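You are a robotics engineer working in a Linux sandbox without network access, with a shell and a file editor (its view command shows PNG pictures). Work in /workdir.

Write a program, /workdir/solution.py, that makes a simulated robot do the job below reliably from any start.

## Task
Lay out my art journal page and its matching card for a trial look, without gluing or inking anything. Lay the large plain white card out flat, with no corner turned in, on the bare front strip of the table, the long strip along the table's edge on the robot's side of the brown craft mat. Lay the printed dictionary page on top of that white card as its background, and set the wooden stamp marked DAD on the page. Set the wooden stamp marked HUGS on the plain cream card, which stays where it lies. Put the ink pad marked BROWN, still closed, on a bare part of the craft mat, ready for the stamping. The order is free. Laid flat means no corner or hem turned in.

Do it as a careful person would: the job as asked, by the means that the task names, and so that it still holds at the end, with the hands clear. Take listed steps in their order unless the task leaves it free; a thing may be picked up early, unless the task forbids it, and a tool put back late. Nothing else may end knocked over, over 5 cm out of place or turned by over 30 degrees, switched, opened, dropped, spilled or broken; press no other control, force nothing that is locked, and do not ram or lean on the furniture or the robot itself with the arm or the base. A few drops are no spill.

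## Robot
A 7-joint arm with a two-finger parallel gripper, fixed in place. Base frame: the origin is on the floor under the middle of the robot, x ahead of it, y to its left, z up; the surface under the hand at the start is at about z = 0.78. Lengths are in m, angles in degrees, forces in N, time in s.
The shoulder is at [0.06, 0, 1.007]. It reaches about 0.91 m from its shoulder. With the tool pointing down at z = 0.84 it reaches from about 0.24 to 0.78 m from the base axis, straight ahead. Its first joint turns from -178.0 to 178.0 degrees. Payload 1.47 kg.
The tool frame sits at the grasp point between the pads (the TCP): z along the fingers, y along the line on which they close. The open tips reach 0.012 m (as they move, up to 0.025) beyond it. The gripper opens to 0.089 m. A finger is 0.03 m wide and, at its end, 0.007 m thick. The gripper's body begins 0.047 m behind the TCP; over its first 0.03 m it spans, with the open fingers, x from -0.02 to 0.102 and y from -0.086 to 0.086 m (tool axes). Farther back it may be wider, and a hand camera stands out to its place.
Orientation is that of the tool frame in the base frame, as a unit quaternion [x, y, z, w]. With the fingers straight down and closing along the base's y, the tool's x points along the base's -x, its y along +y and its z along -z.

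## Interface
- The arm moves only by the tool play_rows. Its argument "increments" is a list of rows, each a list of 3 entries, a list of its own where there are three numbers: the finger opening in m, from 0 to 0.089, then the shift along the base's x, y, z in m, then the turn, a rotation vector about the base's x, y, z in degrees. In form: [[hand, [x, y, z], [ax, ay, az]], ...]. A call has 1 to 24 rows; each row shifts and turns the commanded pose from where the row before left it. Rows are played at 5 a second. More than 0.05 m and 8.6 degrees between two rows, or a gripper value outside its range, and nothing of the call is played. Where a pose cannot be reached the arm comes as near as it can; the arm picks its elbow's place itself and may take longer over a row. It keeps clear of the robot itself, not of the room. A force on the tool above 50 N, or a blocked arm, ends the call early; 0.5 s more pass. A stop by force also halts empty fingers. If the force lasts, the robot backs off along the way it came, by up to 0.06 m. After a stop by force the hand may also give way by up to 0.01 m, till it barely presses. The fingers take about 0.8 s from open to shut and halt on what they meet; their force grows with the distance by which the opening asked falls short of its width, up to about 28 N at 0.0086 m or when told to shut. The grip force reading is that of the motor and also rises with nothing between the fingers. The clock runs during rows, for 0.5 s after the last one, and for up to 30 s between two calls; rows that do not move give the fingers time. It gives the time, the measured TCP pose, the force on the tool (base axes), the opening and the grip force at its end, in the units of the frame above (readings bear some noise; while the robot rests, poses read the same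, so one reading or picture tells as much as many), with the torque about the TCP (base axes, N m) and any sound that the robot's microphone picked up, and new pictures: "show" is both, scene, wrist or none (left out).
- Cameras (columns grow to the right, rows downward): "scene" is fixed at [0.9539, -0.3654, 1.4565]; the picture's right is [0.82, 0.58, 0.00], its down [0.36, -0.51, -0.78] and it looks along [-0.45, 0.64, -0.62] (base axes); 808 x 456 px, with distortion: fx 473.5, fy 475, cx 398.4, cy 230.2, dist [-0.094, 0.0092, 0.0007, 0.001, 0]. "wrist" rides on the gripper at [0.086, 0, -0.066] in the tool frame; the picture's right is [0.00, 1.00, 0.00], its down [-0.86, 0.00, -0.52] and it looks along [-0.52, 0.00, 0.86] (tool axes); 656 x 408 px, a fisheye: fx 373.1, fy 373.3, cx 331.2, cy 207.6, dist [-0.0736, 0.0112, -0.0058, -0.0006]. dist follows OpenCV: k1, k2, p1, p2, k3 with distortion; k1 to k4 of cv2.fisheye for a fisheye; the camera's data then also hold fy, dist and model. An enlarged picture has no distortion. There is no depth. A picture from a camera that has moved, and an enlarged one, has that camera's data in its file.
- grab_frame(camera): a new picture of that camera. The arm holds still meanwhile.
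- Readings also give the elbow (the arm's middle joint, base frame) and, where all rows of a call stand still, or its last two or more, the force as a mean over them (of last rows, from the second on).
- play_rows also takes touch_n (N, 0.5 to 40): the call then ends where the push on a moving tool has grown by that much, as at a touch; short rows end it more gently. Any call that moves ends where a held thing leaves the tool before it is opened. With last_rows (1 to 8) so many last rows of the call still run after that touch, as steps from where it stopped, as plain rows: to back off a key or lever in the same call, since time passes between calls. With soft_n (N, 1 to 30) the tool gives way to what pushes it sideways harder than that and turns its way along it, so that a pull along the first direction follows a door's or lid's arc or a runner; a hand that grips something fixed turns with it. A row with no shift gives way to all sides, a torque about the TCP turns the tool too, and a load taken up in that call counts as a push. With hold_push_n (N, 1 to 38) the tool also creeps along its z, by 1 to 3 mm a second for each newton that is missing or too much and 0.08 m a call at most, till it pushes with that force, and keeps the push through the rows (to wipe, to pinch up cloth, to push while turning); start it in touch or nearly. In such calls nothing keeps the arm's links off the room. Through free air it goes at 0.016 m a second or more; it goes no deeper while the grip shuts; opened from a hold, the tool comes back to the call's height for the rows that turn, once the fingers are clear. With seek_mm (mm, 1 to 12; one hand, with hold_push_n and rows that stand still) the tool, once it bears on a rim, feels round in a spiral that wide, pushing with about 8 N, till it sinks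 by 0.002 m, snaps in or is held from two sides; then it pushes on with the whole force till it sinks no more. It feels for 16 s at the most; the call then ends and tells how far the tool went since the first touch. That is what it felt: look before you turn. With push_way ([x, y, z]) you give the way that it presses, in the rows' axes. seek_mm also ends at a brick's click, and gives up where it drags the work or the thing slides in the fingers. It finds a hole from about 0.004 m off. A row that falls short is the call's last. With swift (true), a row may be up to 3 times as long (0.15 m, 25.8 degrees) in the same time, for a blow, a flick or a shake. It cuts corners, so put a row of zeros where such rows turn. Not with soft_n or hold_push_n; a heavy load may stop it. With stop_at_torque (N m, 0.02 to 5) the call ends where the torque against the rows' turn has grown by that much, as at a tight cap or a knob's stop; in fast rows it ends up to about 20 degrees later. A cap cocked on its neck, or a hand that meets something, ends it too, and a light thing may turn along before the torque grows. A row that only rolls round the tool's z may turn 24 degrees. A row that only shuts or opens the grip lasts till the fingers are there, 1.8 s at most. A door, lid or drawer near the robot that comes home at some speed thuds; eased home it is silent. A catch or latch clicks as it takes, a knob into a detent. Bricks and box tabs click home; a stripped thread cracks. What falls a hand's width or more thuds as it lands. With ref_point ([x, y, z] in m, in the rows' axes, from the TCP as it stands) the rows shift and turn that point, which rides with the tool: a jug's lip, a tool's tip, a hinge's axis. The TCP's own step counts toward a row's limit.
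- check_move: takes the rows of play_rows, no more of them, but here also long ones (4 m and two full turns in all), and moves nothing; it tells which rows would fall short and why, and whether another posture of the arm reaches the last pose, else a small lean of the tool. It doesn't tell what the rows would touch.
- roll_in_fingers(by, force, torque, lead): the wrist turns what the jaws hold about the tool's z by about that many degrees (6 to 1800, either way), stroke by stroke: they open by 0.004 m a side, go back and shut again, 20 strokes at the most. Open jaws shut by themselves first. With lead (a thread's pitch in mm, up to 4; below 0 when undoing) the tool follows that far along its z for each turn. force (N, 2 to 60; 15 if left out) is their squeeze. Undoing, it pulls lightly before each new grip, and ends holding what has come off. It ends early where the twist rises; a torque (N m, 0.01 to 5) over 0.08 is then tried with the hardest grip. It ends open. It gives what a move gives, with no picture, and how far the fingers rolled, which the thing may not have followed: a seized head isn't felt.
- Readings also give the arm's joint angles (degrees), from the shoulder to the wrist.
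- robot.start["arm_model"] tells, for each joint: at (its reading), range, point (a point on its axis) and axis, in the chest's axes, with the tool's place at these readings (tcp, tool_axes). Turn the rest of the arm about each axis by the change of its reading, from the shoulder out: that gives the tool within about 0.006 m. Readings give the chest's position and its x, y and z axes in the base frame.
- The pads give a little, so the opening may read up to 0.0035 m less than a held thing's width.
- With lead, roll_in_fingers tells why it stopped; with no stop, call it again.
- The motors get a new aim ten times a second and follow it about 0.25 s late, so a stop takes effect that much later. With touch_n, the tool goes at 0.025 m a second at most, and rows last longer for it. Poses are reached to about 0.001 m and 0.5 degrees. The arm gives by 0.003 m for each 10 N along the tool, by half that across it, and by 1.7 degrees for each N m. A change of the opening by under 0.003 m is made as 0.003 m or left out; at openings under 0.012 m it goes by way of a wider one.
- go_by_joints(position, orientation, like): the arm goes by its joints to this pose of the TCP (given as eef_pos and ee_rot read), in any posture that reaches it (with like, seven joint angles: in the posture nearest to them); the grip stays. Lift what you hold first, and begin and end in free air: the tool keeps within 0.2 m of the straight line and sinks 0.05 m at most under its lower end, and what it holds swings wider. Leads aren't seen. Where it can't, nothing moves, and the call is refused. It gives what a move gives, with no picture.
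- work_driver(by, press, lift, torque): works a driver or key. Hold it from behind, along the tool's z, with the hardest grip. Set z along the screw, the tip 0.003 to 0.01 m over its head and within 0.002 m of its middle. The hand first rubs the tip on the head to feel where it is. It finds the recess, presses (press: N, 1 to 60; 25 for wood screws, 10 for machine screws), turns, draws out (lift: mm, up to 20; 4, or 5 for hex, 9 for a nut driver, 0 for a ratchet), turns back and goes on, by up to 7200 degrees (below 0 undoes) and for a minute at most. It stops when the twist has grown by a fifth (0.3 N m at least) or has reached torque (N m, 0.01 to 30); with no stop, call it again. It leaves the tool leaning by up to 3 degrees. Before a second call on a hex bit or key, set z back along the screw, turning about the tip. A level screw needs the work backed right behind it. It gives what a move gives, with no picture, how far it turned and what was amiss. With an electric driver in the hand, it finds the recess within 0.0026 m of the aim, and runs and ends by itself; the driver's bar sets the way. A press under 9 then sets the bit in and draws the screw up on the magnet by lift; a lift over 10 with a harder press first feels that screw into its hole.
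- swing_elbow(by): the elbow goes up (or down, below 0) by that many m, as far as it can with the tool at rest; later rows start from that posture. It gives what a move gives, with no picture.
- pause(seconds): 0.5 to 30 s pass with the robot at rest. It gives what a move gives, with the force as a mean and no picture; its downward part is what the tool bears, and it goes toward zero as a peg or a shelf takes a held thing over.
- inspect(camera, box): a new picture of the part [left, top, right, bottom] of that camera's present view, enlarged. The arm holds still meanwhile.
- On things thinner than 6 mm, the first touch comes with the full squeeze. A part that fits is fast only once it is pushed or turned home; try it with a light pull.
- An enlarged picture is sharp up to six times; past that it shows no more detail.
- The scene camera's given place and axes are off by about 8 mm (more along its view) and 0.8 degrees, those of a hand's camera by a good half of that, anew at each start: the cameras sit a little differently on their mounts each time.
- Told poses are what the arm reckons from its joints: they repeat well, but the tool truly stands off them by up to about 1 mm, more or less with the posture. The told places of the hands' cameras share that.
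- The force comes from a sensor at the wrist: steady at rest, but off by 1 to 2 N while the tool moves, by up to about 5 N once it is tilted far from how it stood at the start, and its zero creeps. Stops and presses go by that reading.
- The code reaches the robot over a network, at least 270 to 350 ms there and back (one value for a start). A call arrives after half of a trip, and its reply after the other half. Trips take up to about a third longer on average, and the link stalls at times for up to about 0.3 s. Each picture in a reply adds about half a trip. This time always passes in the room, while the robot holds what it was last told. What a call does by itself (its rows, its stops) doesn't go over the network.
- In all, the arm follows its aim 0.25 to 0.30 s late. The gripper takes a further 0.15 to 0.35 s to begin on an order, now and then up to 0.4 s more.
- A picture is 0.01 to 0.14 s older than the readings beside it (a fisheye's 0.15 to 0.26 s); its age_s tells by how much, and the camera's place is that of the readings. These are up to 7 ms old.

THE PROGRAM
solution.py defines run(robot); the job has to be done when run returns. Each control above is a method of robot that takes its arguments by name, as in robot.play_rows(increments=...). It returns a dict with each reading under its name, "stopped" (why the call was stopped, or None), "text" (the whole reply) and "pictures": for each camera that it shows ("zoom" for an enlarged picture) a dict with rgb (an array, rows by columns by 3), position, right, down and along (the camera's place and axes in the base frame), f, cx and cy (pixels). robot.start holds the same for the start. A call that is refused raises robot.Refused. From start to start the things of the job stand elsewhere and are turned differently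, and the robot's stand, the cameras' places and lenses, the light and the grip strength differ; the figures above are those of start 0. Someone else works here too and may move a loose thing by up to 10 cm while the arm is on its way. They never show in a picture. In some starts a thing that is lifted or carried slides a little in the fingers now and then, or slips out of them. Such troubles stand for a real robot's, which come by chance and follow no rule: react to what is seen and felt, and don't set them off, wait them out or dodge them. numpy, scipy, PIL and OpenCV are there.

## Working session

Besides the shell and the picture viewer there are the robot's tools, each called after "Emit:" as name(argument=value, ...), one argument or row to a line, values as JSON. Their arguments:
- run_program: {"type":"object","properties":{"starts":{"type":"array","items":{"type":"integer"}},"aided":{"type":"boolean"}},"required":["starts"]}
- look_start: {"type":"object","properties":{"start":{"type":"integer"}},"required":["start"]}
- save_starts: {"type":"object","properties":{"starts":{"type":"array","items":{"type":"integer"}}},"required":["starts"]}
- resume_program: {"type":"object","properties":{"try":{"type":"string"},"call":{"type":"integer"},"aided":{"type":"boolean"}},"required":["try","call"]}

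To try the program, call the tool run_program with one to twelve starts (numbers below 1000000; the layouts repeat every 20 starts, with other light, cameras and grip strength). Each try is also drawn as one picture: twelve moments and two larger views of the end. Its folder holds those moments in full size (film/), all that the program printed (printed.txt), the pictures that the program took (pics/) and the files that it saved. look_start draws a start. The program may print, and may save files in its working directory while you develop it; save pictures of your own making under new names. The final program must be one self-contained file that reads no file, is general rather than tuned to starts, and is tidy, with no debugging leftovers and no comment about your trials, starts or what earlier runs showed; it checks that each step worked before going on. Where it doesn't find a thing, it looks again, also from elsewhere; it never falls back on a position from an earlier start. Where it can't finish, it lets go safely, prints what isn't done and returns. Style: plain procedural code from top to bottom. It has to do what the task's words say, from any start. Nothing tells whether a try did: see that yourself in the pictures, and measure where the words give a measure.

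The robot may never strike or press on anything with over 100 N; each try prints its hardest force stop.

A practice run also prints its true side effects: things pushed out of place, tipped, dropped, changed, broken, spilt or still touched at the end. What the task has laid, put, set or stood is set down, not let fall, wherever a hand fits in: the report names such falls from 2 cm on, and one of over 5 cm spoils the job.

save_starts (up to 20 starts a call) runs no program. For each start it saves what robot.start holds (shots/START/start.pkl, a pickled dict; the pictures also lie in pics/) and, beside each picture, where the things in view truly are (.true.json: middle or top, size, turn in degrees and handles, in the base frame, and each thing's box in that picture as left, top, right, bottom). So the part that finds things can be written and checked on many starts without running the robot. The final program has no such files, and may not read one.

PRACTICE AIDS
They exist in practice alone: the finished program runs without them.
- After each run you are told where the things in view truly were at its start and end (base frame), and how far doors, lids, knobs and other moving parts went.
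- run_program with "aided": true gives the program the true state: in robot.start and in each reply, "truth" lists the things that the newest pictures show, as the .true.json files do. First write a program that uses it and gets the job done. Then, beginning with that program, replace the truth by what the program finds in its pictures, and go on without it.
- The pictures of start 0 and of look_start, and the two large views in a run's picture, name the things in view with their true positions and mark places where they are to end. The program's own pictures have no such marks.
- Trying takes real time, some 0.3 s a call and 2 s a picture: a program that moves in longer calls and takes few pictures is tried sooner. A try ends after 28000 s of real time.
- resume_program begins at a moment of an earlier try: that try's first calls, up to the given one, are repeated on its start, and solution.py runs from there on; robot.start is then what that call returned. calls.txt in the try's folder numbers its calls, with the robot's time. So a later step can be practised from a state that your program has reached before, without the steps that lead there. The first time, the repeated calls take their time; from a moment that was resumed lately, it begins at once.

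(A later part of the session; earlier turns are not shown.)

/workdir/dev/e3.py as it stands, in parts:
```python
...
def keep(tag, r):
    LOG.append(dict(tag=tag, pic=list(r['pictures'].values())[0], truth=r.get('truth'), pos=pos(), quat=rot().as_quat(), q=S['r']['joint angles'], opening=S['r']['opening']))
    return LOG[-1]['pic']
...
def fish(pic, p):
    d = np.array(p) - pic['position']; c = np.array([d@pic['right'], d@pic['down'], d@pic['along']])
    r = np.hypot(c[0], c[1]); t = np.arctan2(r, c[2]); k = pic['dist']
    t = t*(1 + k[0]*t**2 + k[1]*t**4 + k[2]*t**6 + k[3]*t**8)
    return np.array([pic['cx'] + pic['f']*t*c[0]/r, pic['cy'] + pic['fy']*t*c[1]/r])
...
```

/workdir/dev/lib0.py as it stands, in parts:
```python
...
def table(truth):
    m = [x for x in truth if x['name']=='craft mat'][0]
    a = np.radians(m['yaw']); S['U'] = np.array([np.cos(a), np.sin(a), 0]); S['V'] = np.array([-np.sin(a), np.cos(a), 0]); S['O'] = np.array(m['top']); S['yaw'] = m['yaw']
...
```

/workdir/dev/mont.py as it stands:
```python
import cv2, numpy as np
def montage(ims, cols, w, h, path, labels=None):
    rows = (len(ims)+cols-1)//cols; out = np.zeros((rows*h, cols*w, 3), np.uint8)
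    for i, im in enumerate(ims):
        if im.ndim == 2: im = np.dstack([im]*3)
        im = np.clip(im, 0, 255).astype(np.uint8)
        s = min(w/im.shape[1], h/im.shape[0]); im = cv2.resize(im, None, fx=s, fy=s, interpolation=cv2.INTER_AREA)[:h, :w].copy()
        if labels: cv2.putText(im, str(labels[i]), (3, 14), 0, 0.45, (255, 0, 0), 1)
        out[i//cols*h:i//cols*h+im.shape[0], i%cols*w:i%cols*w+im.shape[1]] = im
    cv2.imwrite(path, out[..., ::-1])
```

View /workdir/v/a.png

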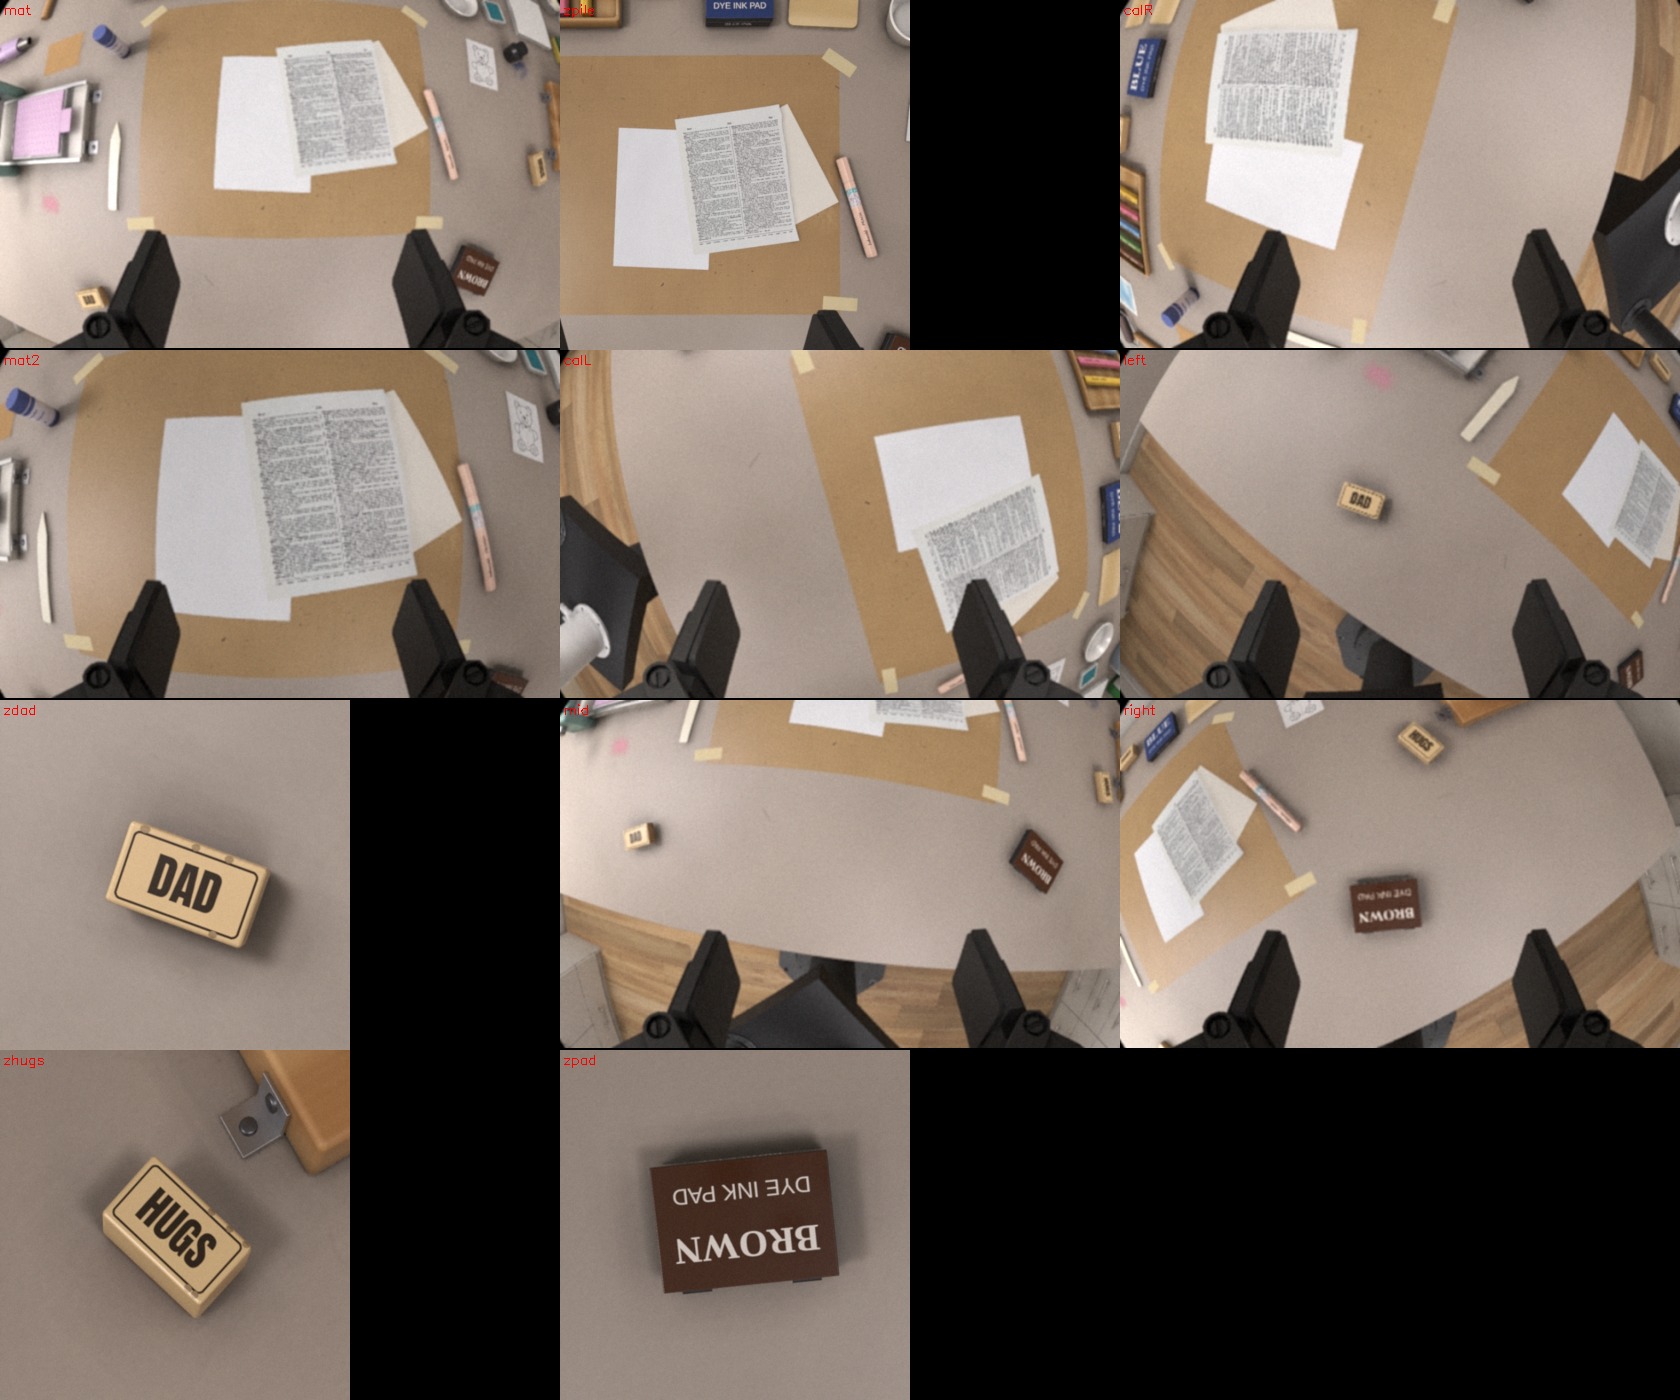

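```bash
cd /workdir; mkdir -p src; cat > src/a_head.py <<'EOF'
"""Lay out an art journal page and its matching card for a trial look.

The white card and the dictionary page that overlaps it are slid together under
the fingertips to the table's front strip, where the page is slid over the card.
The ink pad and the two stamps are then lifted to their places. Everything is
found with the hand camera, and each step is checked in a new picture.

A box is a rectangle on the table: (middle xy, turn in degrees, (length, width)).
"""
import cv2
import numpy as np
from scipy.optimize import least_squares
from scipy.spatial.transform import Rotation

TABLE_Z = 0.78
MAT_SIZE = (0.42, 0.34)
CARD_SIZE = (0.203, 0.140)
PAGE_SIZE = (0.201, 0.155)
CREAM_SIZE = (0.162, 0.111)

SHOULDER = np.array([0.06, 0.0, 1.007])
CAMERA_ON_TOOL = np.array([0.086, 0.0, -0.066])
OPEN = 0.089
UP = np.array([0.0, 0.0, 1.0])


class Failed(Exception):
    """A step could not be done."""


# ---------------------------------------------------------------- geometry

def wrap(angle, period=360.0):
    return (angle + period / 2) % period - period / 2


def heading(angle):
    return np.array([np.cos(np.radians(angle)), np.sin(np.radians(angle))])


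def bearing(vector):
    return float(np.degrees(np.arctan2(vector[1], vector[0])))


def at_height(xy, height):
    xy = np.asarray(xy, float)
    return np.concatenate([xy, np.full(xy.shape[:-1] + (1,), TABLE_Z + height)], axis=-1)


def box_axes(box):
    return np.array([heading(box[1]), heading(box[1] + 90)])


def from_box(box, local):
    return box[0] + np.asarray(local, float) @ box_axes(box)


def into_box(box, xy):
    return (np.asarray(xy, float) - box[0]) @ box_axes(box).T


def corners(box):
    return from_box(box, np.array([[-1, -1], [1, -1], [1, 1], [-1, 1]]) * box[2] / 2)


def gap(box, xy):
    """Distance of points from a box's outline, below zero inside it."""
    over = np.abs(into_box(box, xy)) - np.array(box[2]) / 2
    return np.linalg.norm(np.maximum(over, 0), axis=-1) + np.minimum(over.max(axis=-1), 0)


def outline(box, spacing):
    """Points along a box's sides, short of the corners, and their outward normals."""
    points, normals = [], []
    ends = corners(box)
    for side in range(4):
        a, b = ends[side], ends[(side + 1) % 4]
        share = np.linspace(0.05, 0.95, max(3, int(np.linalg.norm(b - a) / spacing)))
        points.append(a + share[:, None] * (b - a))
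        normals.append(np.tile(heading(box[1] + 90 * (side - 1)), (len(share), 1)))
    return np.vstack(points), np.vstack(normals)


def grid(box, step):
    """Points that fill a box, as rows (along its width) by columns (along its length)."""
    along, across = [(np.arange(n) - (n - 1) / 2) * step
                     for n in np.round(np.array(box[2]) / step).astype(int)]
    return from_box(box, np.stack(np.meshgrid(along, across), axis=-1))


def shifted(box, change):
    return box[0] + change[:2], box[1] + change[2], box[2]


EOF
cat > src/b_pict.py <<'EOF'
# ---------------------------------------------------------------- pictures

def project(view, points):
    """Pixels of base-frame points, and whether they lie in front of the lens."""
    ray = (points - view["position"]) @ view["axes"].T
    depth = np.maximum(ray[..., 2], 1e-3)
    x, y = ray[..., 0] / depth, ray[..., 1] / depth
    r2 = x * x + y * y + 1e-12
    ahead = ray[..., 2] > 0.01
    k = view.get("dist")
    if view.get("model") == "fisheye":
        t = np.arctan(np.sqrt(r2))
        scale = t * (1 + k[0] * t**2 + k[1] * t**4 + k[2] * t**6 + k[3] * t**8) / np.sqrt(r2)
        x, y = x * scale, y * scale
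        ahead &= t < 1.15
    elif k is not None:
        scale = 1 + k[0] * r2 + k[1] * r2**2 + k[4] * r2**3
        x, y = (x * scale + 2 * k[2] * x * y + k[3] * (r2 + 2 * x * x),
                y * scale + 2 * k[3] * x * y + k[2] * (r2 + 2 * y * y))
        ahead &= r2 < 2.0
    pixels = np.stack([view["cx"] + view["f"] * x, view["cy"] + view.get("fy", view["f"]) * y], axis=-1)
    return pixels, ahead


def make_view(picture, tool=None, mount=np.zeros(6)):
    """A picture with its camera; a hand camera's is corrected by the mount's error."""
    view = dict(picture, tool=tool, picture=picture)
    view["position"] = np.array(picture["position"], float)
    view["axes"] = np.array([picture["right"], picture["down"], picture["along"]], float)
    view["clear"] = np.ones(picture["rgb"].shape[:2], np.uint8)
    if tool is not None:
        view["position"], view["axes"] = remounted(view, mount)
        hide_fingers(view)
    return view


def remounted(view, mount):
    turn, picture = view["tool"][1], view["picture"]
    told = np.array([picture["right"], picture["down"], picture["along"]], float)
    return (np.array(picture["position"]) + turn.apply(mount[:3]),
            Rotation.from_rotvec(turn.apply(mount[3:])).apply(told))


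def hide_fingers(view):
    position, turn, opening = view["tool"]
    inner, end = opening / 2, tip_length(opening)
    parts = [((-0.022, 0.021), (inner - 0.006, inner + 0.018), (-0.04, end + 0.004)),
             ((-0.020, 0.020), (inner - 0.006, inner + 0.040), (-0.06, end - 0.036))]
    for side in (-1, 1):
        for spans in parts:
            block = np.stack(np.meshgrid(*[np.linspace(*s, 4) for s in spans]), axis=-1).reshape(-1, 3)
            pixels, ahead = project(view, position + turn.apply(block * [1, side, 1]))
            if ahead.sum() > 2:
                hull = cv2.convexHull(np.clip(pixels[ahead], -20000, 20000).astype(np.int32))
                cv2.fillConvexPoly(view["clear"], hull, 0)


def tip_length(opening):
    """How far the fingertips reach beyond the TCP."""
    return float(np.interp(opening, [0.0, 0.03, 0.06, 0.08, OPEN], [0.0245, 0.0248, 0.0208, 0.0155, 0.012]))


def sample(view, xy, height=0.0, blur=0.0):
    """Colours at a 2-D array of places on a level plane, and which of them are in sight."""
    points = at_height(xy, height)
    pixels, ahead = project(view, points)
    pixels = np.clip(pixels, -100, 10000).astype(np.float32)
    rgb = view["rgb"].astype(np.float32)
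    sigma = blur * view["f"] / np.linalg.norm(points.mean(axis=(0, 1)) - view["position"])
    if sigma > 0.4:
        rgb = cv2.GaussianBlur(rgb, (0, 0), sigma)
    colours = cv2.remap(rgb, pixels, None, cv2.INTER_LINEAR, borderMode=cv2.BORDER_REPLICATE)
    seen = cv2.remap(view["clear"], pixels, None, cv2.INTER_NEAREST, borderValue=0)
    return colours, ahead & (seen > 0)


def brownness(rgb):
    return (rgb[..., 0] - rgb[..., 2]) / (rgb.sum(axis=-1) + 30)


def whiteness(rgb):
    return np.log(rgb[..., 2] + rgb[..., 1] + 20)


def box_stencil(size, angle, step, margin):
    """Distances from the outline of a turned box, on a square of pixels around its middle."""
    side = (2 * int((np.hypot(*size) / 2 + margin) / step) + 1) * step
    return gap((np.zeros(2), angle, size), grid((np.zeros(2), 0.0, (side, side)), step))


def best_box(field, area, step, size, angles, kernel):
    """The box at which kernel(angle) fits a field of values on grid(area, step) best."""
    best = (-np.inf, None)
    places = grid(area, step)
    for angle in angles:
        score = cv2.filter2D(field.astype(np.float32), -1, kernel(angle).astype(np.float32),
                             borderType=cv2.BORDER_CONSTANT)
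        row, column = np.unravel_index(np.argmax(score), score.shape)
        if score[row, column] > best[0]:
            best = (float(score[row, column]), (places[row, column], area[1] + angle, size))
    return best


def edge_points(view, box, feature, reach, least, height=0.0):
    """Places near a box's outline where a feature drops outward by at least so much."""
    points, normals = outline(box, 0.005)
    offsets = np.arange(-reach - 0.003, reach + 0.0031, 0.0005)
    line = points[:, None] + offsets[None, :, None] * normals[:, None]
    tangent = normals[:, None, ::-1] * [-1, 1]
    shots = [sample(view, line + aside * tangent, height, 0.0005) for aside in (-0.0015, 0.0, 0.0015)]
    profile = cv2.GaussianBlur(feature(np.mean([s[0] for s in shots], axis=0)), (7, 1), 1.2)
    drop = profile[:, :-6] - profile[:, 6:]
    rows = np.arange(len(points))
    peak = drop[:, 3:-3].argmax(axis=1) + 3
    around = np.maximum(drop[rows[:, None], peak[:, None] + np.arange(-3, 4)], 0) ** 2 + 1e-12
    found = offsets[peak + 3] + 0.0005 * around @ np.arange(-3, 4) / around.sum(axis=1)
    good = shots[1][1].all(axis=1) & (drop[rows, peak] > least)
    return (points + found[:, None] * normals)[good]


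def fit_box(box, points):
    """The box moved onto points of its outline."""
    def misfit(change):
        return np.concatenate([gap(shifted(box, change), points), change * [0.02, 0.02, 0.00005]])
    change = np.zeros(3)
    for scale in (0.003, 0.0008):
        change = least_squares(misfit, change, loss="cauchy", f_scale=scale, x_scale=[1, 1, 500]).x
    return shifted(box, change)


# ---------------------------------------------------------------- the mat and the table

def find_mat(views, area, step):
    """The brown rectangle on the grey table, its width pointing away from the robot."""
    places = grid(area, step)
    total, count = np.zeros(places.shape[:2]), np.zeros(places.shape[:2])
    for view in views:
        rgb, seen = sample(view, places, blur=step / 3)
        if seen.any():
            brown = brownness(rgb)
            total += seen * np.clip((brown - np.percentile(brown[seen], 25) - 0.07) / 0.05, -1, 1)
            count += seen

    def kernel(angle):
        away = box_stencil(MAT_SIZE, angle, step, 0.04)
        inner, outer = (away < 0) & (away > -0.045), (away > 0) & (away < 0.035)
        return 0.5 * inner / inner.sum() - 0.5 * outer / outer.sum()

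    score, mat = best_box(total / np.maximum(count, 1), area, step, MAT_SIZE, np.arange(0, 180, 3.0), kernel)
    if into_box(mat, SHOULDER[:2])[1] > 0:
        mat = (mat[0], mat[1] - 180, MAT_SIZE)
    return score, mat


def calibrate(views, mat):
    """The hand camera's mounting error and the mat, from the mat's edges in several views."""
    mount = np.zeros(6)
    for reach in (0.016, 0.005):
        rays = []
        for view in views:
            view = make_view(view["picture"], view["tool"], mount)
            points = at_height(edge_points(view, mat, brownness, reach, 0.025), 0.0)
            rays.append((points - view["position"]) @ view["axes"].T)

        def misfit(x):
            parts = [x[3:6] * 0.1, x[6:] * 0.05]
            for view, ray in zip(views, rays):
                position, axes = remounted(view, x[3:])
                way = ray @ axes
                hits = position + way * ((TABLE_Z - position[2]) / way[:, 2:])
                parts.append(gap(shifted(mat, x[:3]), hits[:, :2]))
            return np.concatenate(parts)

        x = np.concatenate([np.zeros(3), mount])
        for scale in (0.004, 0.001):
            x = least_squares(misfit, x, loss="cauchy", f_scale=scale, x_scale=[1, 1, 300, 1, 1, 1, 3, 3, 3]).x
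        fitting = int(np.sum(np.abs(misfit(x)) < 0.0015))
        mat, mount = shifted(mat, x[:3]), x[3:]
    return mount, mat, fitting


def find_table_edge(views, mat):
    """How far the table's front edge lies in front of the mat's middle, or None."""
    step = 0.002
    band = (from_box(mat, [0.0, -0.5]), mat[1], (0.7, 0.5))
    places = grid(band, step)
    jumps = []
    for view in views:
        rgb, seen = sample(view, places, blur=step)
        jump = np.abs(np.log(rgb[4:] + 20) - np.log(rgb[:-4] + 20)).max(axis=-1)
        jumps.append(np.where(seen[4:] & seen[:-4], np.minimum(jump, 0.25), np.nan))
    jumps = np.hstack(jumps)
    known = np.isfinite(jumps).sum(axis=1)
    strength = np.nansum(jumps, axis=1) / np.maximum(known, 100)
    if strength.max() < 0.12:
        return None
    rows = np.flatnonzero(strength > 0.8 * strength.max())
    rows = rows[rows > rows.max() - 6]
    return float(-into_box(mat, places[rows + 2, 0])[:, 1].mean())


EOF
cat > dev/t1.py <<'EOF'
import sys, pickle, json, glob, time; sys.path.insert(0,'dev')
from mont import *
exec(open('src/a_head.py').read()+open('src/b_pict.py').read())
np.set_printoptions(precision=4, suppress=True, linewidth=200)
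if sys.argv[1]=='start':
  for f in sorted(glob.glob('shots/*/start.pkl'), key=lambda s:int(s.split('/')[1])):
    d=pickle.load(open(f,'rb')); t=json.load(open(f.replace('start.pkl','pics/000_scene.true.json')))['things']
    m=[x for x in t if x['name']=='craft mat'][0]
    tool=(np.array(d['eef_pos']),Rotation.from_quat(d['ee_rot']),d['opening'])
    t0=time.time()
    vs=[make_view(d['pictures']['scene']),make_view(d['pictures']['wrist'],tool)]
    sc,mat=find_mat(vs,(np.array([0.4,0.0]),0.0,(1.4,2.2)),0.01)
    print(f.split('/')[1],'%.2f'%sc,(mat[0]-m['top'][:2]).round(3),'%.0f'%wrap(mat[1]-m['yaw']), end=' | ')
else:
  ims=[]
  for f in sorted(glob.glob('runs/*/log.pkl')):
    D=pickle.load(open(f,'rb')); L={x['tag']:x for x in D['log']}
    m=[x for x in D['truth'] if x['name']=='craft mat'][0]
    V={k:make_view(x['pic'],(x['pos'],Rotation.from_quat(x['quat']),x['opening'])) for k,x in L.items()}
    t0=time.time()
    sc,mat=find_mat([V['mat']],(np.array(m['top'][:2])+0.013,m['yaw']+7,(0.9,0.8)),0.005)
    print(f,'%.2f'%sc,(mat[0]-m['top'][:2]).round(3),'%.0f'%wrap(mat[1]-m['yaw']))
    for names in (['mat','calR','calL'],['mat','calR','calL','mat2'],['mat','calR','calL','mat2','left','right','mid']):
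        mount,m2,n=calibrate([V[k] for k in names],mat)
        print('   ',(mount[:3]*1000).round(1),np.degrees(mount[3:]).round(2),((m2[0]-m['top'][:2])*1000).round(1),'%.2f'%wrap(m2[1]-m['yaw']),n)
    V={k:make_view(v['picture'],v['tool'],mount) for k,v in V.items()}
    print('    edge',find_table_edge([V['calR'],V['calL']],m2),find_table_edge([V['left'],V['right']],m2),'%.1fs'%(time.time()-t0))
    v=V['mat']; ims.append(v['rgb']*(0.6+0.4*v['clear'][...,None])+60*(1-v['clear'][...,None]))
  montage(ims[:6],3,490,305,'v/a.png')
EOF
python3 dev/t1.py start; echo; python3 dev/t1.py cal
```

```text
0 0.48 [ 0.005 -0.017] 0 | 1 0.46 [-0.009 -0.012] 3 | 2 0.41 [-0.799 -0.181] 90 | 3 0.48 [-0.045  0.033] 0 | 4 0.39 [ 0.027 -0.007] 0 | 5 0.40 [-0.049  0.038] 90 | 6 0.40 [ 0.007 -0.027] 0 | 7 0.50 [-0.005 -0.005] 0 | 8 0.43 [ 0.006 -0.027] 0 | 9 0.42 [-0.024  0.003] 0 | 10 0.37 [0.191 0.169] 6 | 11 0.46 [-0.264 -1.007] -57 | 12 0.32 [-0.564 -0.827] -135 | 13 0.41 [-0.034  0.003] 0 | 14 0.41 [-0.004 -0.006] 3 | 15 0.36 [0.206 0.164] 6 | 16 0.49 [ 0.016 -0.027] 0 | 17 0.40 [-0.004 -0.027] 3 | 18 0.47 [-0.039  0.039] 90 | 19 0.39 [ 0.016 -0.027] 0 | 
runs/004_start0/log.pkl 0.44 [ 0.012 -0.008] 1
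    [-25.7  -0.9  22.2] [ 1.21 -0.17 -2.51] [-18.8 -11.7] 2.53 443
    [-31.7   6.5  24.6] [ 3.1  -0.51 -4.98] [-25.8 -13.5] 5.63 397
    [ 4.1  1.6 -8.6] [ 0.31 -0.18 -0.16] [26.8  1.6] 0.06 567
    edge 0.4879999999999999 0.4889999999999999 1.0s
runs/004_start1/log.pkl 0.41 [ 0.012 -0.008] 1
    [-29.1  -3.8  24.4] [ 1.09  0.17 -2.6 ] [-19.4 -11.5] 3.12 420
    [-29.    6.6  18.8] [ 2.38  0.1  -3.23] [-13.4 -10.8] 4.16 442
    [ 0.5 -0.6 -6.2] [-0.01  0.19  0.31] [27.4  0.9] 0.08 529
    edge 0.48900000000000005 0.48900000000000005 0.8s
runs/004_start10/log.pkl 0.36 [ 0.014 -0.023] 7
    [-30.7   2.6  36.8] [ 0.06 -0.39 -1.7 ] [-17.9 -12. ] 1.50 405
    [-23.3   7.7  32.8] [ 1.73 -0.68 -2.63] [-19.5 -10. ] 3.07 503
    [-51.9  20.5   6.7] [2.45 4.17 0.06] [-14.4 -19. ] 1.21 329
    edge 0.433 0.436 0.9s
runs/004_start2/log.pkl 0.37 [ 0.022 -0.029] 7
    [-33.4  -2.3  31.5] [0.07 0.03 0.05] [-13.6 -16. ] 0.05 459
    [-33.5  -5.5  31.4] [ 1.21 -0.04 -2.97] [-19.4 -10.5] 3.26 464
    [-43.5   2.6  10.9] [ 2.43  2.18 -2.48] [-16.  -16.4] 3.38 398
    edge 0.432 0.4290000000000001 0.9s
runs/004_start3/log.pkl 0.35 [ 0.019 -0.033] 7
    [-25.6  -2.3  33.2] [ 0.5  -0.23 -1.13] [-15.9 -14.9] 1.53 488
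    [-36.5  -8.5  28.7] [ 2.99 -0.21 -7.73] [-23.3 -11.3] 8.58 424
    [-33.6   6.5  13.5] [ 2.92  1.66 -2.39] [-16.4 -17.2] 3.71 388
    edge 0.428 0.42699999999999994 0.9s
runs/004_start7/log.pkl 0.37 [-0.005 -0.022] 4
    [-27.6   2.8  30.8] [ 0.02 -0.24  0.58] [-19.6  -2.3] -0.76 481
    [-25.2  -0.7  31.4] [ 1.28 -0.56 -2.61] [-19.7   5.9] 2.73 478
    [-0.4  1.2  0.8] [ 0.16 -0.22 -0.19] [-19.1 -18.1] 0.01 650
    edge 0.4490000000000001 0.4490000000000001 0.8s
```

View /workdir/v/a.png

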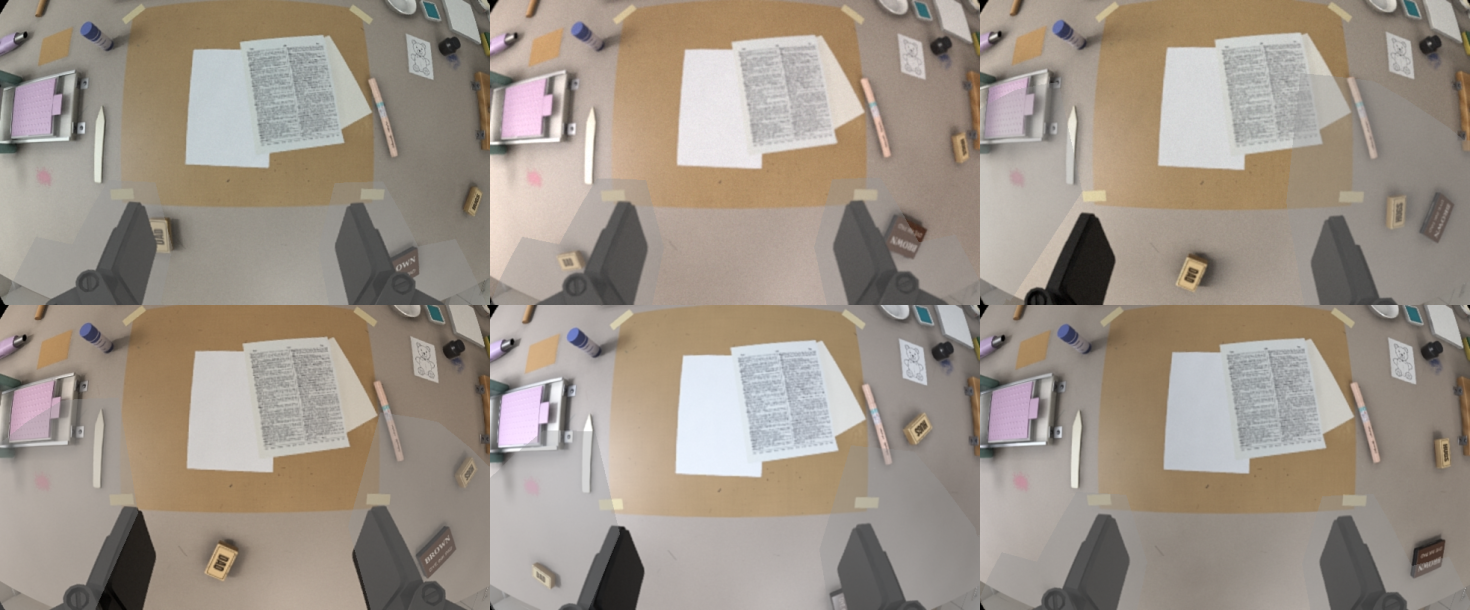

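```bash
cd /workdir; cat > dev/t2.py <<'EOF'
import sys, pickle, json, glob, time; sys.path.insert(0,'dev')
from mont import *
exec(open('src/a_head.py').read()+open('src/b_pict.py').read())
for f in sorted(glob.glob('runs/*/log.pkl')):
    D=pickle.load(open(f,'rb')); L={x['tag']:x for x in D['log']}
    m=[x for x in D['truth'] if x['name']=='craft mat'][0]
    mat=(np.array(m['top'][:2]),m['yaw'],(0.46,0.38))
    V={k:make_view(x['pic'],(x['pos'],Rotation.from_quat(x['quat']),x['opening'])) for k,x in L.items()}
    p=into_box(mat,edge_points(V['mat'],mat,brownness,0.016,0.025))
    r=[np.median(p[(p[:,0]<-0.21)&(abs(p[:,1])<.15),0]),np.median(p[(p[:,0]>0.21)&(abs(p[:,1])<.15),0]),np.median(p[(p[:,1]<-0.17)&(abs(p[:,0])<.18),1]),np.median(p[(p[:,1]>0.17)&(abs(p[:,0])<.18),1])]
    print(np.round(r,4),r[1]-r[0],r[3]-r[2])
EOF
python3 dev/t2.py; sed -i 's/MAT_SIZE = (0.42, 0.34)/MAT_SIZE = (0.46, 0.38)/' src/a_head.py;python3 dev/t1.py start; echo; python3 dev/t1.py cal
```

```text
[-0.223   0.2239 -0.1856     nan] 0.4469434643876455 nan
[-0.2234  0.227  -0.188      nan] 0.45041952600785673 nan
[-0.2409  0.2216 -0.19       nan] 0.46250643565612715 nan
[-0.2269  0.2334 -0.187      nan] 0.46034979949053767 nan
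[-0.2254  0.233  -0.194      nan] 0.4584733264556362 nan
[-0.229   0.228  -0.1876     nan] 0.45703714203479173 nan
0 0.60 [-0.005 -0.017] 0 | 1 0.75 [-0.009 -0.002] 0 | 2 0.56 [-0.009 -0.001] 0 | 3 0.67 [-0.035  0.023] 0 | 4 0.55 [ 0.007 -0.007] 0 | 5 0.71 [0.001 0.008] 0 | 6 0.69 [-0.003 -0.007] 0 | 7 0.67 [0.005 0.005] 0 | 8 0.65 [ 0.016 -0.017] 0 | 9 0.70 [-0.004  0.003] 0 | 10 0.43 [ 0.001 -0.011] 0 | 11 0.62 [ 0.006 -0.007] 0 | 12 0.47 [-0.004  0.003] 0 | 13 0.63 [-0.024 -0.017] 0 | 14 0.60 [-0.014 -0.016] 0 | 15 0.51 [-0.004 -0.016] 0 | 16 0.46 [ 0.016 -0.037] 0 | 17 0.56 [-0.014 -0.007] 0 | 18 0.69 [ 0.011 -0.001] 0 | 19 0.55 [ 0.006 -0.007] 0 | 
runs/004_start0/log.pkl 0.55 [ 0.004 -0.002] 1
    [ 3.1  3.8 -9. ] [-0.03 -0.16  0.91] [ 1.7 -2.3] -1.07 572
    [ 6.   3.2 -8.5] [ 0.21 -0.36  0.37] [0.2 0. ] -0.49 697
    [ 5.7  1.7 -8.3] [ 0.31 -0.33 -0.15] [-0.9  1.3] 0.08 1104
    edge 0.469 0.469 1.0s
runs/004_start1/log.pkl 0.56 [ 0.004 -0.002] 1
    [ 0.3 -0.9 -6.2] [ 0.18  0.16 -0.1 ] [-1.6  1.2] 0.51 548
    [ 2.2  1.  -6.2] [-0.19  0.06  0.99] [ 1.  -0.7] -0.66 651
    [ 1.4 -0.5 -6.1] [-0.02  0.11  0.34] [-0.4  0.5] 0.04 1036
    edge 0.46900000000000014 0.47000000000000014 0.9s
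runs/004_start10/log.pkl 0.58 [-0.004  0.004] 1
    [-0.6  9.4  5.5] [-0.54 -0.43  1.2 ] [ 1.4 -1.3] -1.41 548
    [0.5 8.5 5.3] [-0.28 -0.44  0.5 ] [-0.2  0.9] -0.65 680
    [2.5 5.9 5.8] [-0.14 -0.62 -0.25] [-0.5  2. ] 0.12 1107
    edge 0.469 0.471 0.9s
runs/004_start2/log.pkl 0.59 [ 0.004 -0.002] 1
    [-5.9 -0.7  1.7] [-0.38  0.02  1.28] [ 2.5 -2.7] -1.27 531
    [-5.5 -1.   1.5] [-0.28  0.02  1.02] [ 2.1 -1.9] -0.98 636
    [-1.2 -3.   2.5] [-0.   -0.3   0.11] [1.1 0.7] 0.05 996
    edge 0.469 0.469 0.9s
runs/004_start3/log.pkl 0.57 [ 0.001 -0.006] 1
    [2.8 0.3 3.5] [-0.15 -0.2   0.73] [ 0.4 -1.8] -0.42 563
    [3.9 0.5 3.6] [-0.17 -0.27  0.83] [ 0.7 -1.7] -0.51 674
    [ 2.6 -0.1  3.6] [-0.03 -0.22  0.43] [-0.1 -1.3] -0.05 1096
    edge 0.4710000000000001 0.47000000000000003 0.8s
runs/004_start7/log.pkl 0.60 [ 0.002 -0.001] 1
    [-0.1  3.4  0.6] [-0.05 -0.28  0.78] [ 0.9 -2.2] -0.98 574
    [2.7 3.7 0.8] [ 0.07 -0.39  0.61] [ 1.7 -0.3] -0.76 718
    [4.1 1.6 1.4] [ 0.25 -0.6  -0.14] [1.9 0.6] 0.00 1124
    edge 0.469 0.47 0.8s
numpy/_core/fromnumeric.py:3860: RuntimeWarning: Mean of empty slice.
  return _methods._mean(a, axis=axis, dtype=dtype,
numpy/_core/_methods.py:144: RuntimeWarning: invalid value encountered in scalar divide
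  ret = ret.dtype.type(ret / rcount)
```

```bash
cd /workdir; cat > dev/t2.py <<'EOF'
import sys, pickle, json, glob, time; sys.path.insert(0,'dev')
from mont import *
exec(open('src/a_head.py').read()+open('src/b_pict.py').read())
np.set_printoptions(precision=1, suppress=True, linewidth=200)
import warnings; warnings.simplefilter('ignore')
for f in sorted(glob.glob('runs/*/log.pkl'))[:3]:
    D=pickle.load(open(f,'rb')); L={x['tag']:x for x in D['log']}
    m=[x for x in D['truth'] if x['name']=='craft mat'][0]
    mat=(np.array(m['top'][:2]),m['yaw'],(0.46,0.38))
    V={k:make_view(x['pic'],(x['pos'],Rotation.from_quat(x['quat']),x['opening'])) for k,x in L.items()}
    names=['mat','zpile','calR','calL','mat2','left','right','mid']
    mount,m2,n=calibrate([V[k] for k in names],mat)
    print(f, mount[:3]*1000)
    for k in names:
        v=make_view(V[k]['picture'],V[k]['tool'],mount)
        out=[]
        for feat in (brownness, lambda c:-np.log(c[...,2]+10)):
            p=into_box(m2,edge_points(v,m2,feat,0.005,0.025))
            S=[(p[:,0]<-0.21)&(abs(p[:,1])<.15),(p[:,0]>0.21)&(abs(p[:,1])<.15),(p[:,1]<-0.17)&(abs(p[:,0])<.18),(p[:,1]>0.17)&(abs(p[:,0])<.18)]
            g=gap((np.zeros(2),0,MAT_SIZE),p)*1000
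            out.append(np.array([np.median(g[s]) for s in S]))
        print('   %6s'%k,*out)
EOF
python3 dev/t2.py
```

```text
runs/004_start0/log.pkl [ 5.9  1.6 -8.1]
      mat [-3.  -0.5 -0.4  0.5] [-3.  -0.5 -0.4  0.5]
    zpile [ nan  0.4  0.6 -0.1] [ nan  0.4  0.6 -0.1]
     calR [-2.5  nan  0.   0. ] [-2.5  nan  0.   0. ]
     calL [ nan -0.5  0.5  0.5] [ nan -0.2  0.5  0.5]
     mat2 [-2.  -0.5  1.   0. ] [-2.1 -0.5  1.   0. ]
     left [-2.1 -0.5 -0.4 -0. ] [-2.1 -0.  -0.1  0.4]
    right [ nan -0.5  nan  0.5] [-2.8 -0.4 -0.4  0.5]
      mid [-3. -1. -0. nan] [-3. -1. -0. nan]
runs/004_start1/log.pkl [ 1.2 -0.5 -6. ]
      mat [-3.  -1.  -0.   0.5] [-3.  -1.  -0.   0.4]
    zpile [nan 0.1 0.5 0. ] [nan 0.1 0.5 0. ]
     calR [-4.2  nan  0.   0. ] [-3.8  nan  0.   0. ]
     calL [ nan -0.5  0.4  0.1] [ nan -0.5  0.4  0.5]
     mat2 [-3.  -0.   0.1  nan] [-3.  -0.   0.1  nan]
     left [-3.5  0.  -0.2 -0.5] [-3.5  0.5 -0.1  0. ]
    right [ nan -0.5 -0.5  0. ] [-3.7 -0.4 -0.4  0. ]
      mid [-3.4 -0.5 -0.1  nan] [-3.3 -0.5 -0.1  nan]
runs/004_start10/log.pkl [2.5 6.  5.9]
      mat [-1.9 -1.  -0.   0.8] [-1.6 -0.9 -0.   0.5]
    zpile [nan 0.1 1.  0.1] [nan 0.1 1.  0. ]
     calR [-3.5  nan  0.   0. ] [-3. nan -0. -0.]
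     calL [ nan -1.5  1.1  0.5] [ nan -1.5  1.1  0.5]
     mat2 [-1.5 -0.1  0.1  nan] [-1.  -0.1  0.   nan]
     left [-1.  -1.5 -0.   0. ] [-1.  -1.  -0.   0.5]
    right [ nan -0.5 -0.1  0. ] [-1.  -0.5 -0.   0. ]
      mid [-1.5 -1.9 -0.9  nan] [-1.5 -1.6 -0.9  nan]
```

```bash
cd /workdir; cat > dev/t2.py <<'EOF'
import sys, pickle, json, glob, time; sys.path.insert(0,'dev')
from mont import *
exec(open('src/a_head.py').read()+open('src/b_pict.py').read())
np.set_printoptions(precision=1, suppress=True, linewidth=200)
import warnings; warnings.simplefilter('ignore')
for f in sorted(glob.glob('runs/*/log.pkl'))[:4]:
    D=pickle.load(open(f,'rb')); L={x['tag']:x for x in D['log']}
    m=[x for x in D['truth'] if x['name']=='craft mat'][0]
    mat=(np.array(m['top'][:2]),m['yaw'],(0.46,0.38))
    V={k:make_view(x['pic'],(x['pos'],Rotation.from_quat(x['quat']),x['opening'])) for k,x in L.items()}
    names=['mat','zpile','calR','calL','mat2','left','right','mid']
    mount,m2,n=calibrate([V[k] for k in names],mat)
    P=np.vstack([into_box(mat,edge_points(make_view(V[k]['picture'],V[k]['tool'],mount),m2,brownness,0.006,0.025)) for k in names])
    print(f)
    for ax,sg in ((0,-1),(0,1),(1,-1),(1,1)):
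        s=sg*P[:,ax]>MAT_SIZE[ax]/2-0.01
        print('  ',ax,sg,np.array([np.median(P[s&(abs(P[:,1-ax]-t)<0.02),ax])*1000 for t in np.arange(-0.2,0.21,0.04)]))
EOF
python3 dev/t2.py
```

```text
runs/004_start0/log.pkl
   0 -1 [   nan -228.7 -228.8 -228.7 -228.4 -229.  -229.3 -229.  -229.  -228.6    nan]
   0 1 [  nan 228.3 228.3 228.2 228.2 228.5 228.  228.1 228.  228.    nan]
   1 -1 [-190.  -190.  -189.9 -189.9 -189.9 -189.8 -189.8 -189.8 -189.7 -189.6 -189.6]
   1 1 [190.  190.1 190.1 190.1 190.2 190.3 190.3 190.3 190.6 190.9 191. ]
runs/004_start1/log.pkl
   0 -1 [   nan -227.5 -227.5 -227.1 -227.6 -227.2 -227.6 -227.2 -227.2 -227.     nan]
   0 1 [  nan 229.  229.  229.  229.8 229.5 228.4 229.3 228.9 228.8   nan]
   1 -1 [-190.2 -190.2 -190.1 -190.1 -190.1 -190.1 -190.1 -190.  -190.  -189.9 -189.9]
   1 1 [190.3 189.9 189.9 189.9 190.  190.  190.  190.  190.  190.1 190.6]
runs/004_start10/log.pkl
   0 -1 [   nan -230.3 -230.4 -230.5 -230.6 -230.2 -230.3 -230.4 -230.5 -230.1    nan]
   0 1 [  nan 227.7 227.6 228.  228.3 228.2 227.2 227.6 227.5 227.    nan]
   1 -1 [-189.5 -189.4 -189.4 -189.3 -189.2 -189.1 -189.  -188.9 -188.7 -188.6 -188.5]
   1 1 [191.5 191.  190.7 191.3 191.  191.  191.1 191.2 191.3 191.4 191.8]
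runs/004_start2/log.pkl
   0 -1 [   nan -227.8 -228.2 -228.3 -228.3 -228.2 -227.9 -227.8 -227.4 -227.3    nan]
   0 1 [  nan 228.7 228.7 229.1 229.2 229.1 228.2 228.9 228.8 228.7   nan]
   1 -1 [-189.5 -189.4 -189.4 -189.4 -189.4 -189.4 -189.7 -189.7 -189.4 -189.7 -189.7]
   1 1 [190.7 190.6 190.7 190.7 191.2 191.2 191.2 191.2 190.8 190.8 191.2]
```

```bash
cd /workdir; sed -i 's/MAT_SIZE = (0.46, 0.38)/MAT_SIZE = (0.457, 0.381)/' src/a_head.py
python3 - <<'EOF'
s=open('src/b_pict.py').read()
old=s[s.index("    peak = drop[:, 3:-3]"):s.index("    good = shots[1][1]")]
new='''    peak = drop[:, 1:-1].argmax(axis=1) + 1
    before, top, after = (drop[rows, peak + k] for k in (-1, 0, 1))
    between = np.clip(0.5 * (after - before) / np.maximum(2 * top - before - after, 1e-9), -1, 1)
    found = offsets[peak + 3] + 0.0005 * between
'''
s=s.replace(old,new).replace("(drop[rows, peak] > least)","(top > least)")
open('src/b_pict.py','w').write(s)
EOF
cat > dev/common.py <<'EOF'
import sys, pickle, json, glob, time; sys.path.insert(0,'dev')
from mont import *
for _f in sorted(glob.glob('src/[a-c]_*.py')): exec(open(_f).read())
np.set_printoptions(precision=1, suppress=True, linewidth=200)
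def load(f, names=('mat','calR','calL','left','right')):
    D=pickle.load(open(f,'rb')); L={x['tag']:x for x in D['log']}
    m=[x for x in D['truth'] if x['name']=='craft mat'][0]
    mat=(np.array(m['top'][:2]),m['yaw'],MAT_SIZE)
    V={k:make_view(x['pic'],(x['pos'],Rotation.from_quat(x['quat']),x['opening'])) for k,x in L.items()}
    mount,m2,n=calibrate([V[k] for k in names],mat)
    V={k:make_view(v['picture'],v['tool'],mount) for k,v in V.items()}
    T={}
    st=sorted([x for x in D['truth'] if x['name']=='rubber stamp' and into_box(mat,x['centre'][:2])[1]<0.1],key=lambda x:into_box(mat,x['centre'][:2])[0])
    pad=[x for x in D['truth'] if x['name']=='ink pad' and into_box(mat,x['centre'][:2])[1]<0.1][0]
    for k,x in (('DAD',st[0]),('HUGS',st[-1]),('BROWN',pad)): T[k]=(np.array(x['centre'][:2]),x['yaw'],tuple(x['size'][:2]))
    for k,n_,sz in (('card','white',CARD_SIZE),('page','dict',PAGE_SIZE),('cream','cream',CREAM_SIZE)):
        c=np.array([x for x in D['truth'] if x['name'].startswith(n_)][0]['own_corners'])[:,:2]
        T[k]=(c.mean(0),bearing(c[2]-c[1]+c[3]-c[0]),sz)
    T['mat']=mat
    return V,T,m2,mount
def err(a,b,period=180): return '(%.1f %.1f %.1f)'%(*((a[0]-b[0])*1000),wrap(a[1]-b[1],period)) if a is not None else 'None'
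EOF
cat > dev/t2.py <<'EOF'
exec(open('dev/common.py').read())
rows=[]
for f in sorted(glob.glob('runs/004*/log.pkl')):
    V,T,mat,mount=load(f)
    print(f,mount[:3]*1000,np.degrees(mount[3:]),err(mat,T['mat']))
    r=[]
    for k,z,h in (('DAD','zdad',0.0255),('HUGS','zhugs',0.0255),('BROWN','zpad',0.02)):
        b=T[k]; g=grid((b[0],b[1],(0.11,0.08)),0.00025)
        im=sample(V[z],g,h)[0][::-1].copy()
        im[::40,::2]=(0,0,255); im[::2,20::40]=(0,0,255)
        r.append(im)
    rows.append(np.hstack(r))
    pg=sample(V['zpile'],grid((T['page'][0],T['page'][1],(0.24,0.2)),0.00025),0.001)[0][::-1].copy()
pg[::40,::3]=(0,0,255); pg[::3,::40]=(0,0,255)
cv2.imwrite('v/a.png',np.vstack(rows[:2]+[np.pad(pg,((0,0),(0,360),(0,0)))]).astype(np.uint8)[...,::-1])
EOF
python3 dev/t2.py
```

```text
runs/004_start0/log.pkl [ 4.3  1.8 -9.2] [ 0.3 -0.2 -0.1] (0.1 0.4 0.0)
runs/004_start1/log.pkl [ 1.3 -0.3 -6.7] [0.  0.2 0.3] (0.7 -0.1 0.1)
runs/004_start10/log.pkl [-0.1  6.8  4.8] [-0.1 -0.4 -0.2] (-0.5 1.1 0.1)
runs/004_start2/log.pkl [-5.1 -2.2  1.1] [0.1 0.  0.1] (0.6 0.3 0.0)
runs/004_start3/log.pkl [ 2.  -0.2  2.8] [-0.  -0.1  0.5] (1.3 -2.3 -0.1)
runs/004_start7/log.pkl [1.2 2.  0.3] [ 0.3 -0.3 -0.1] (1.7 0.7 -0.0)
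```

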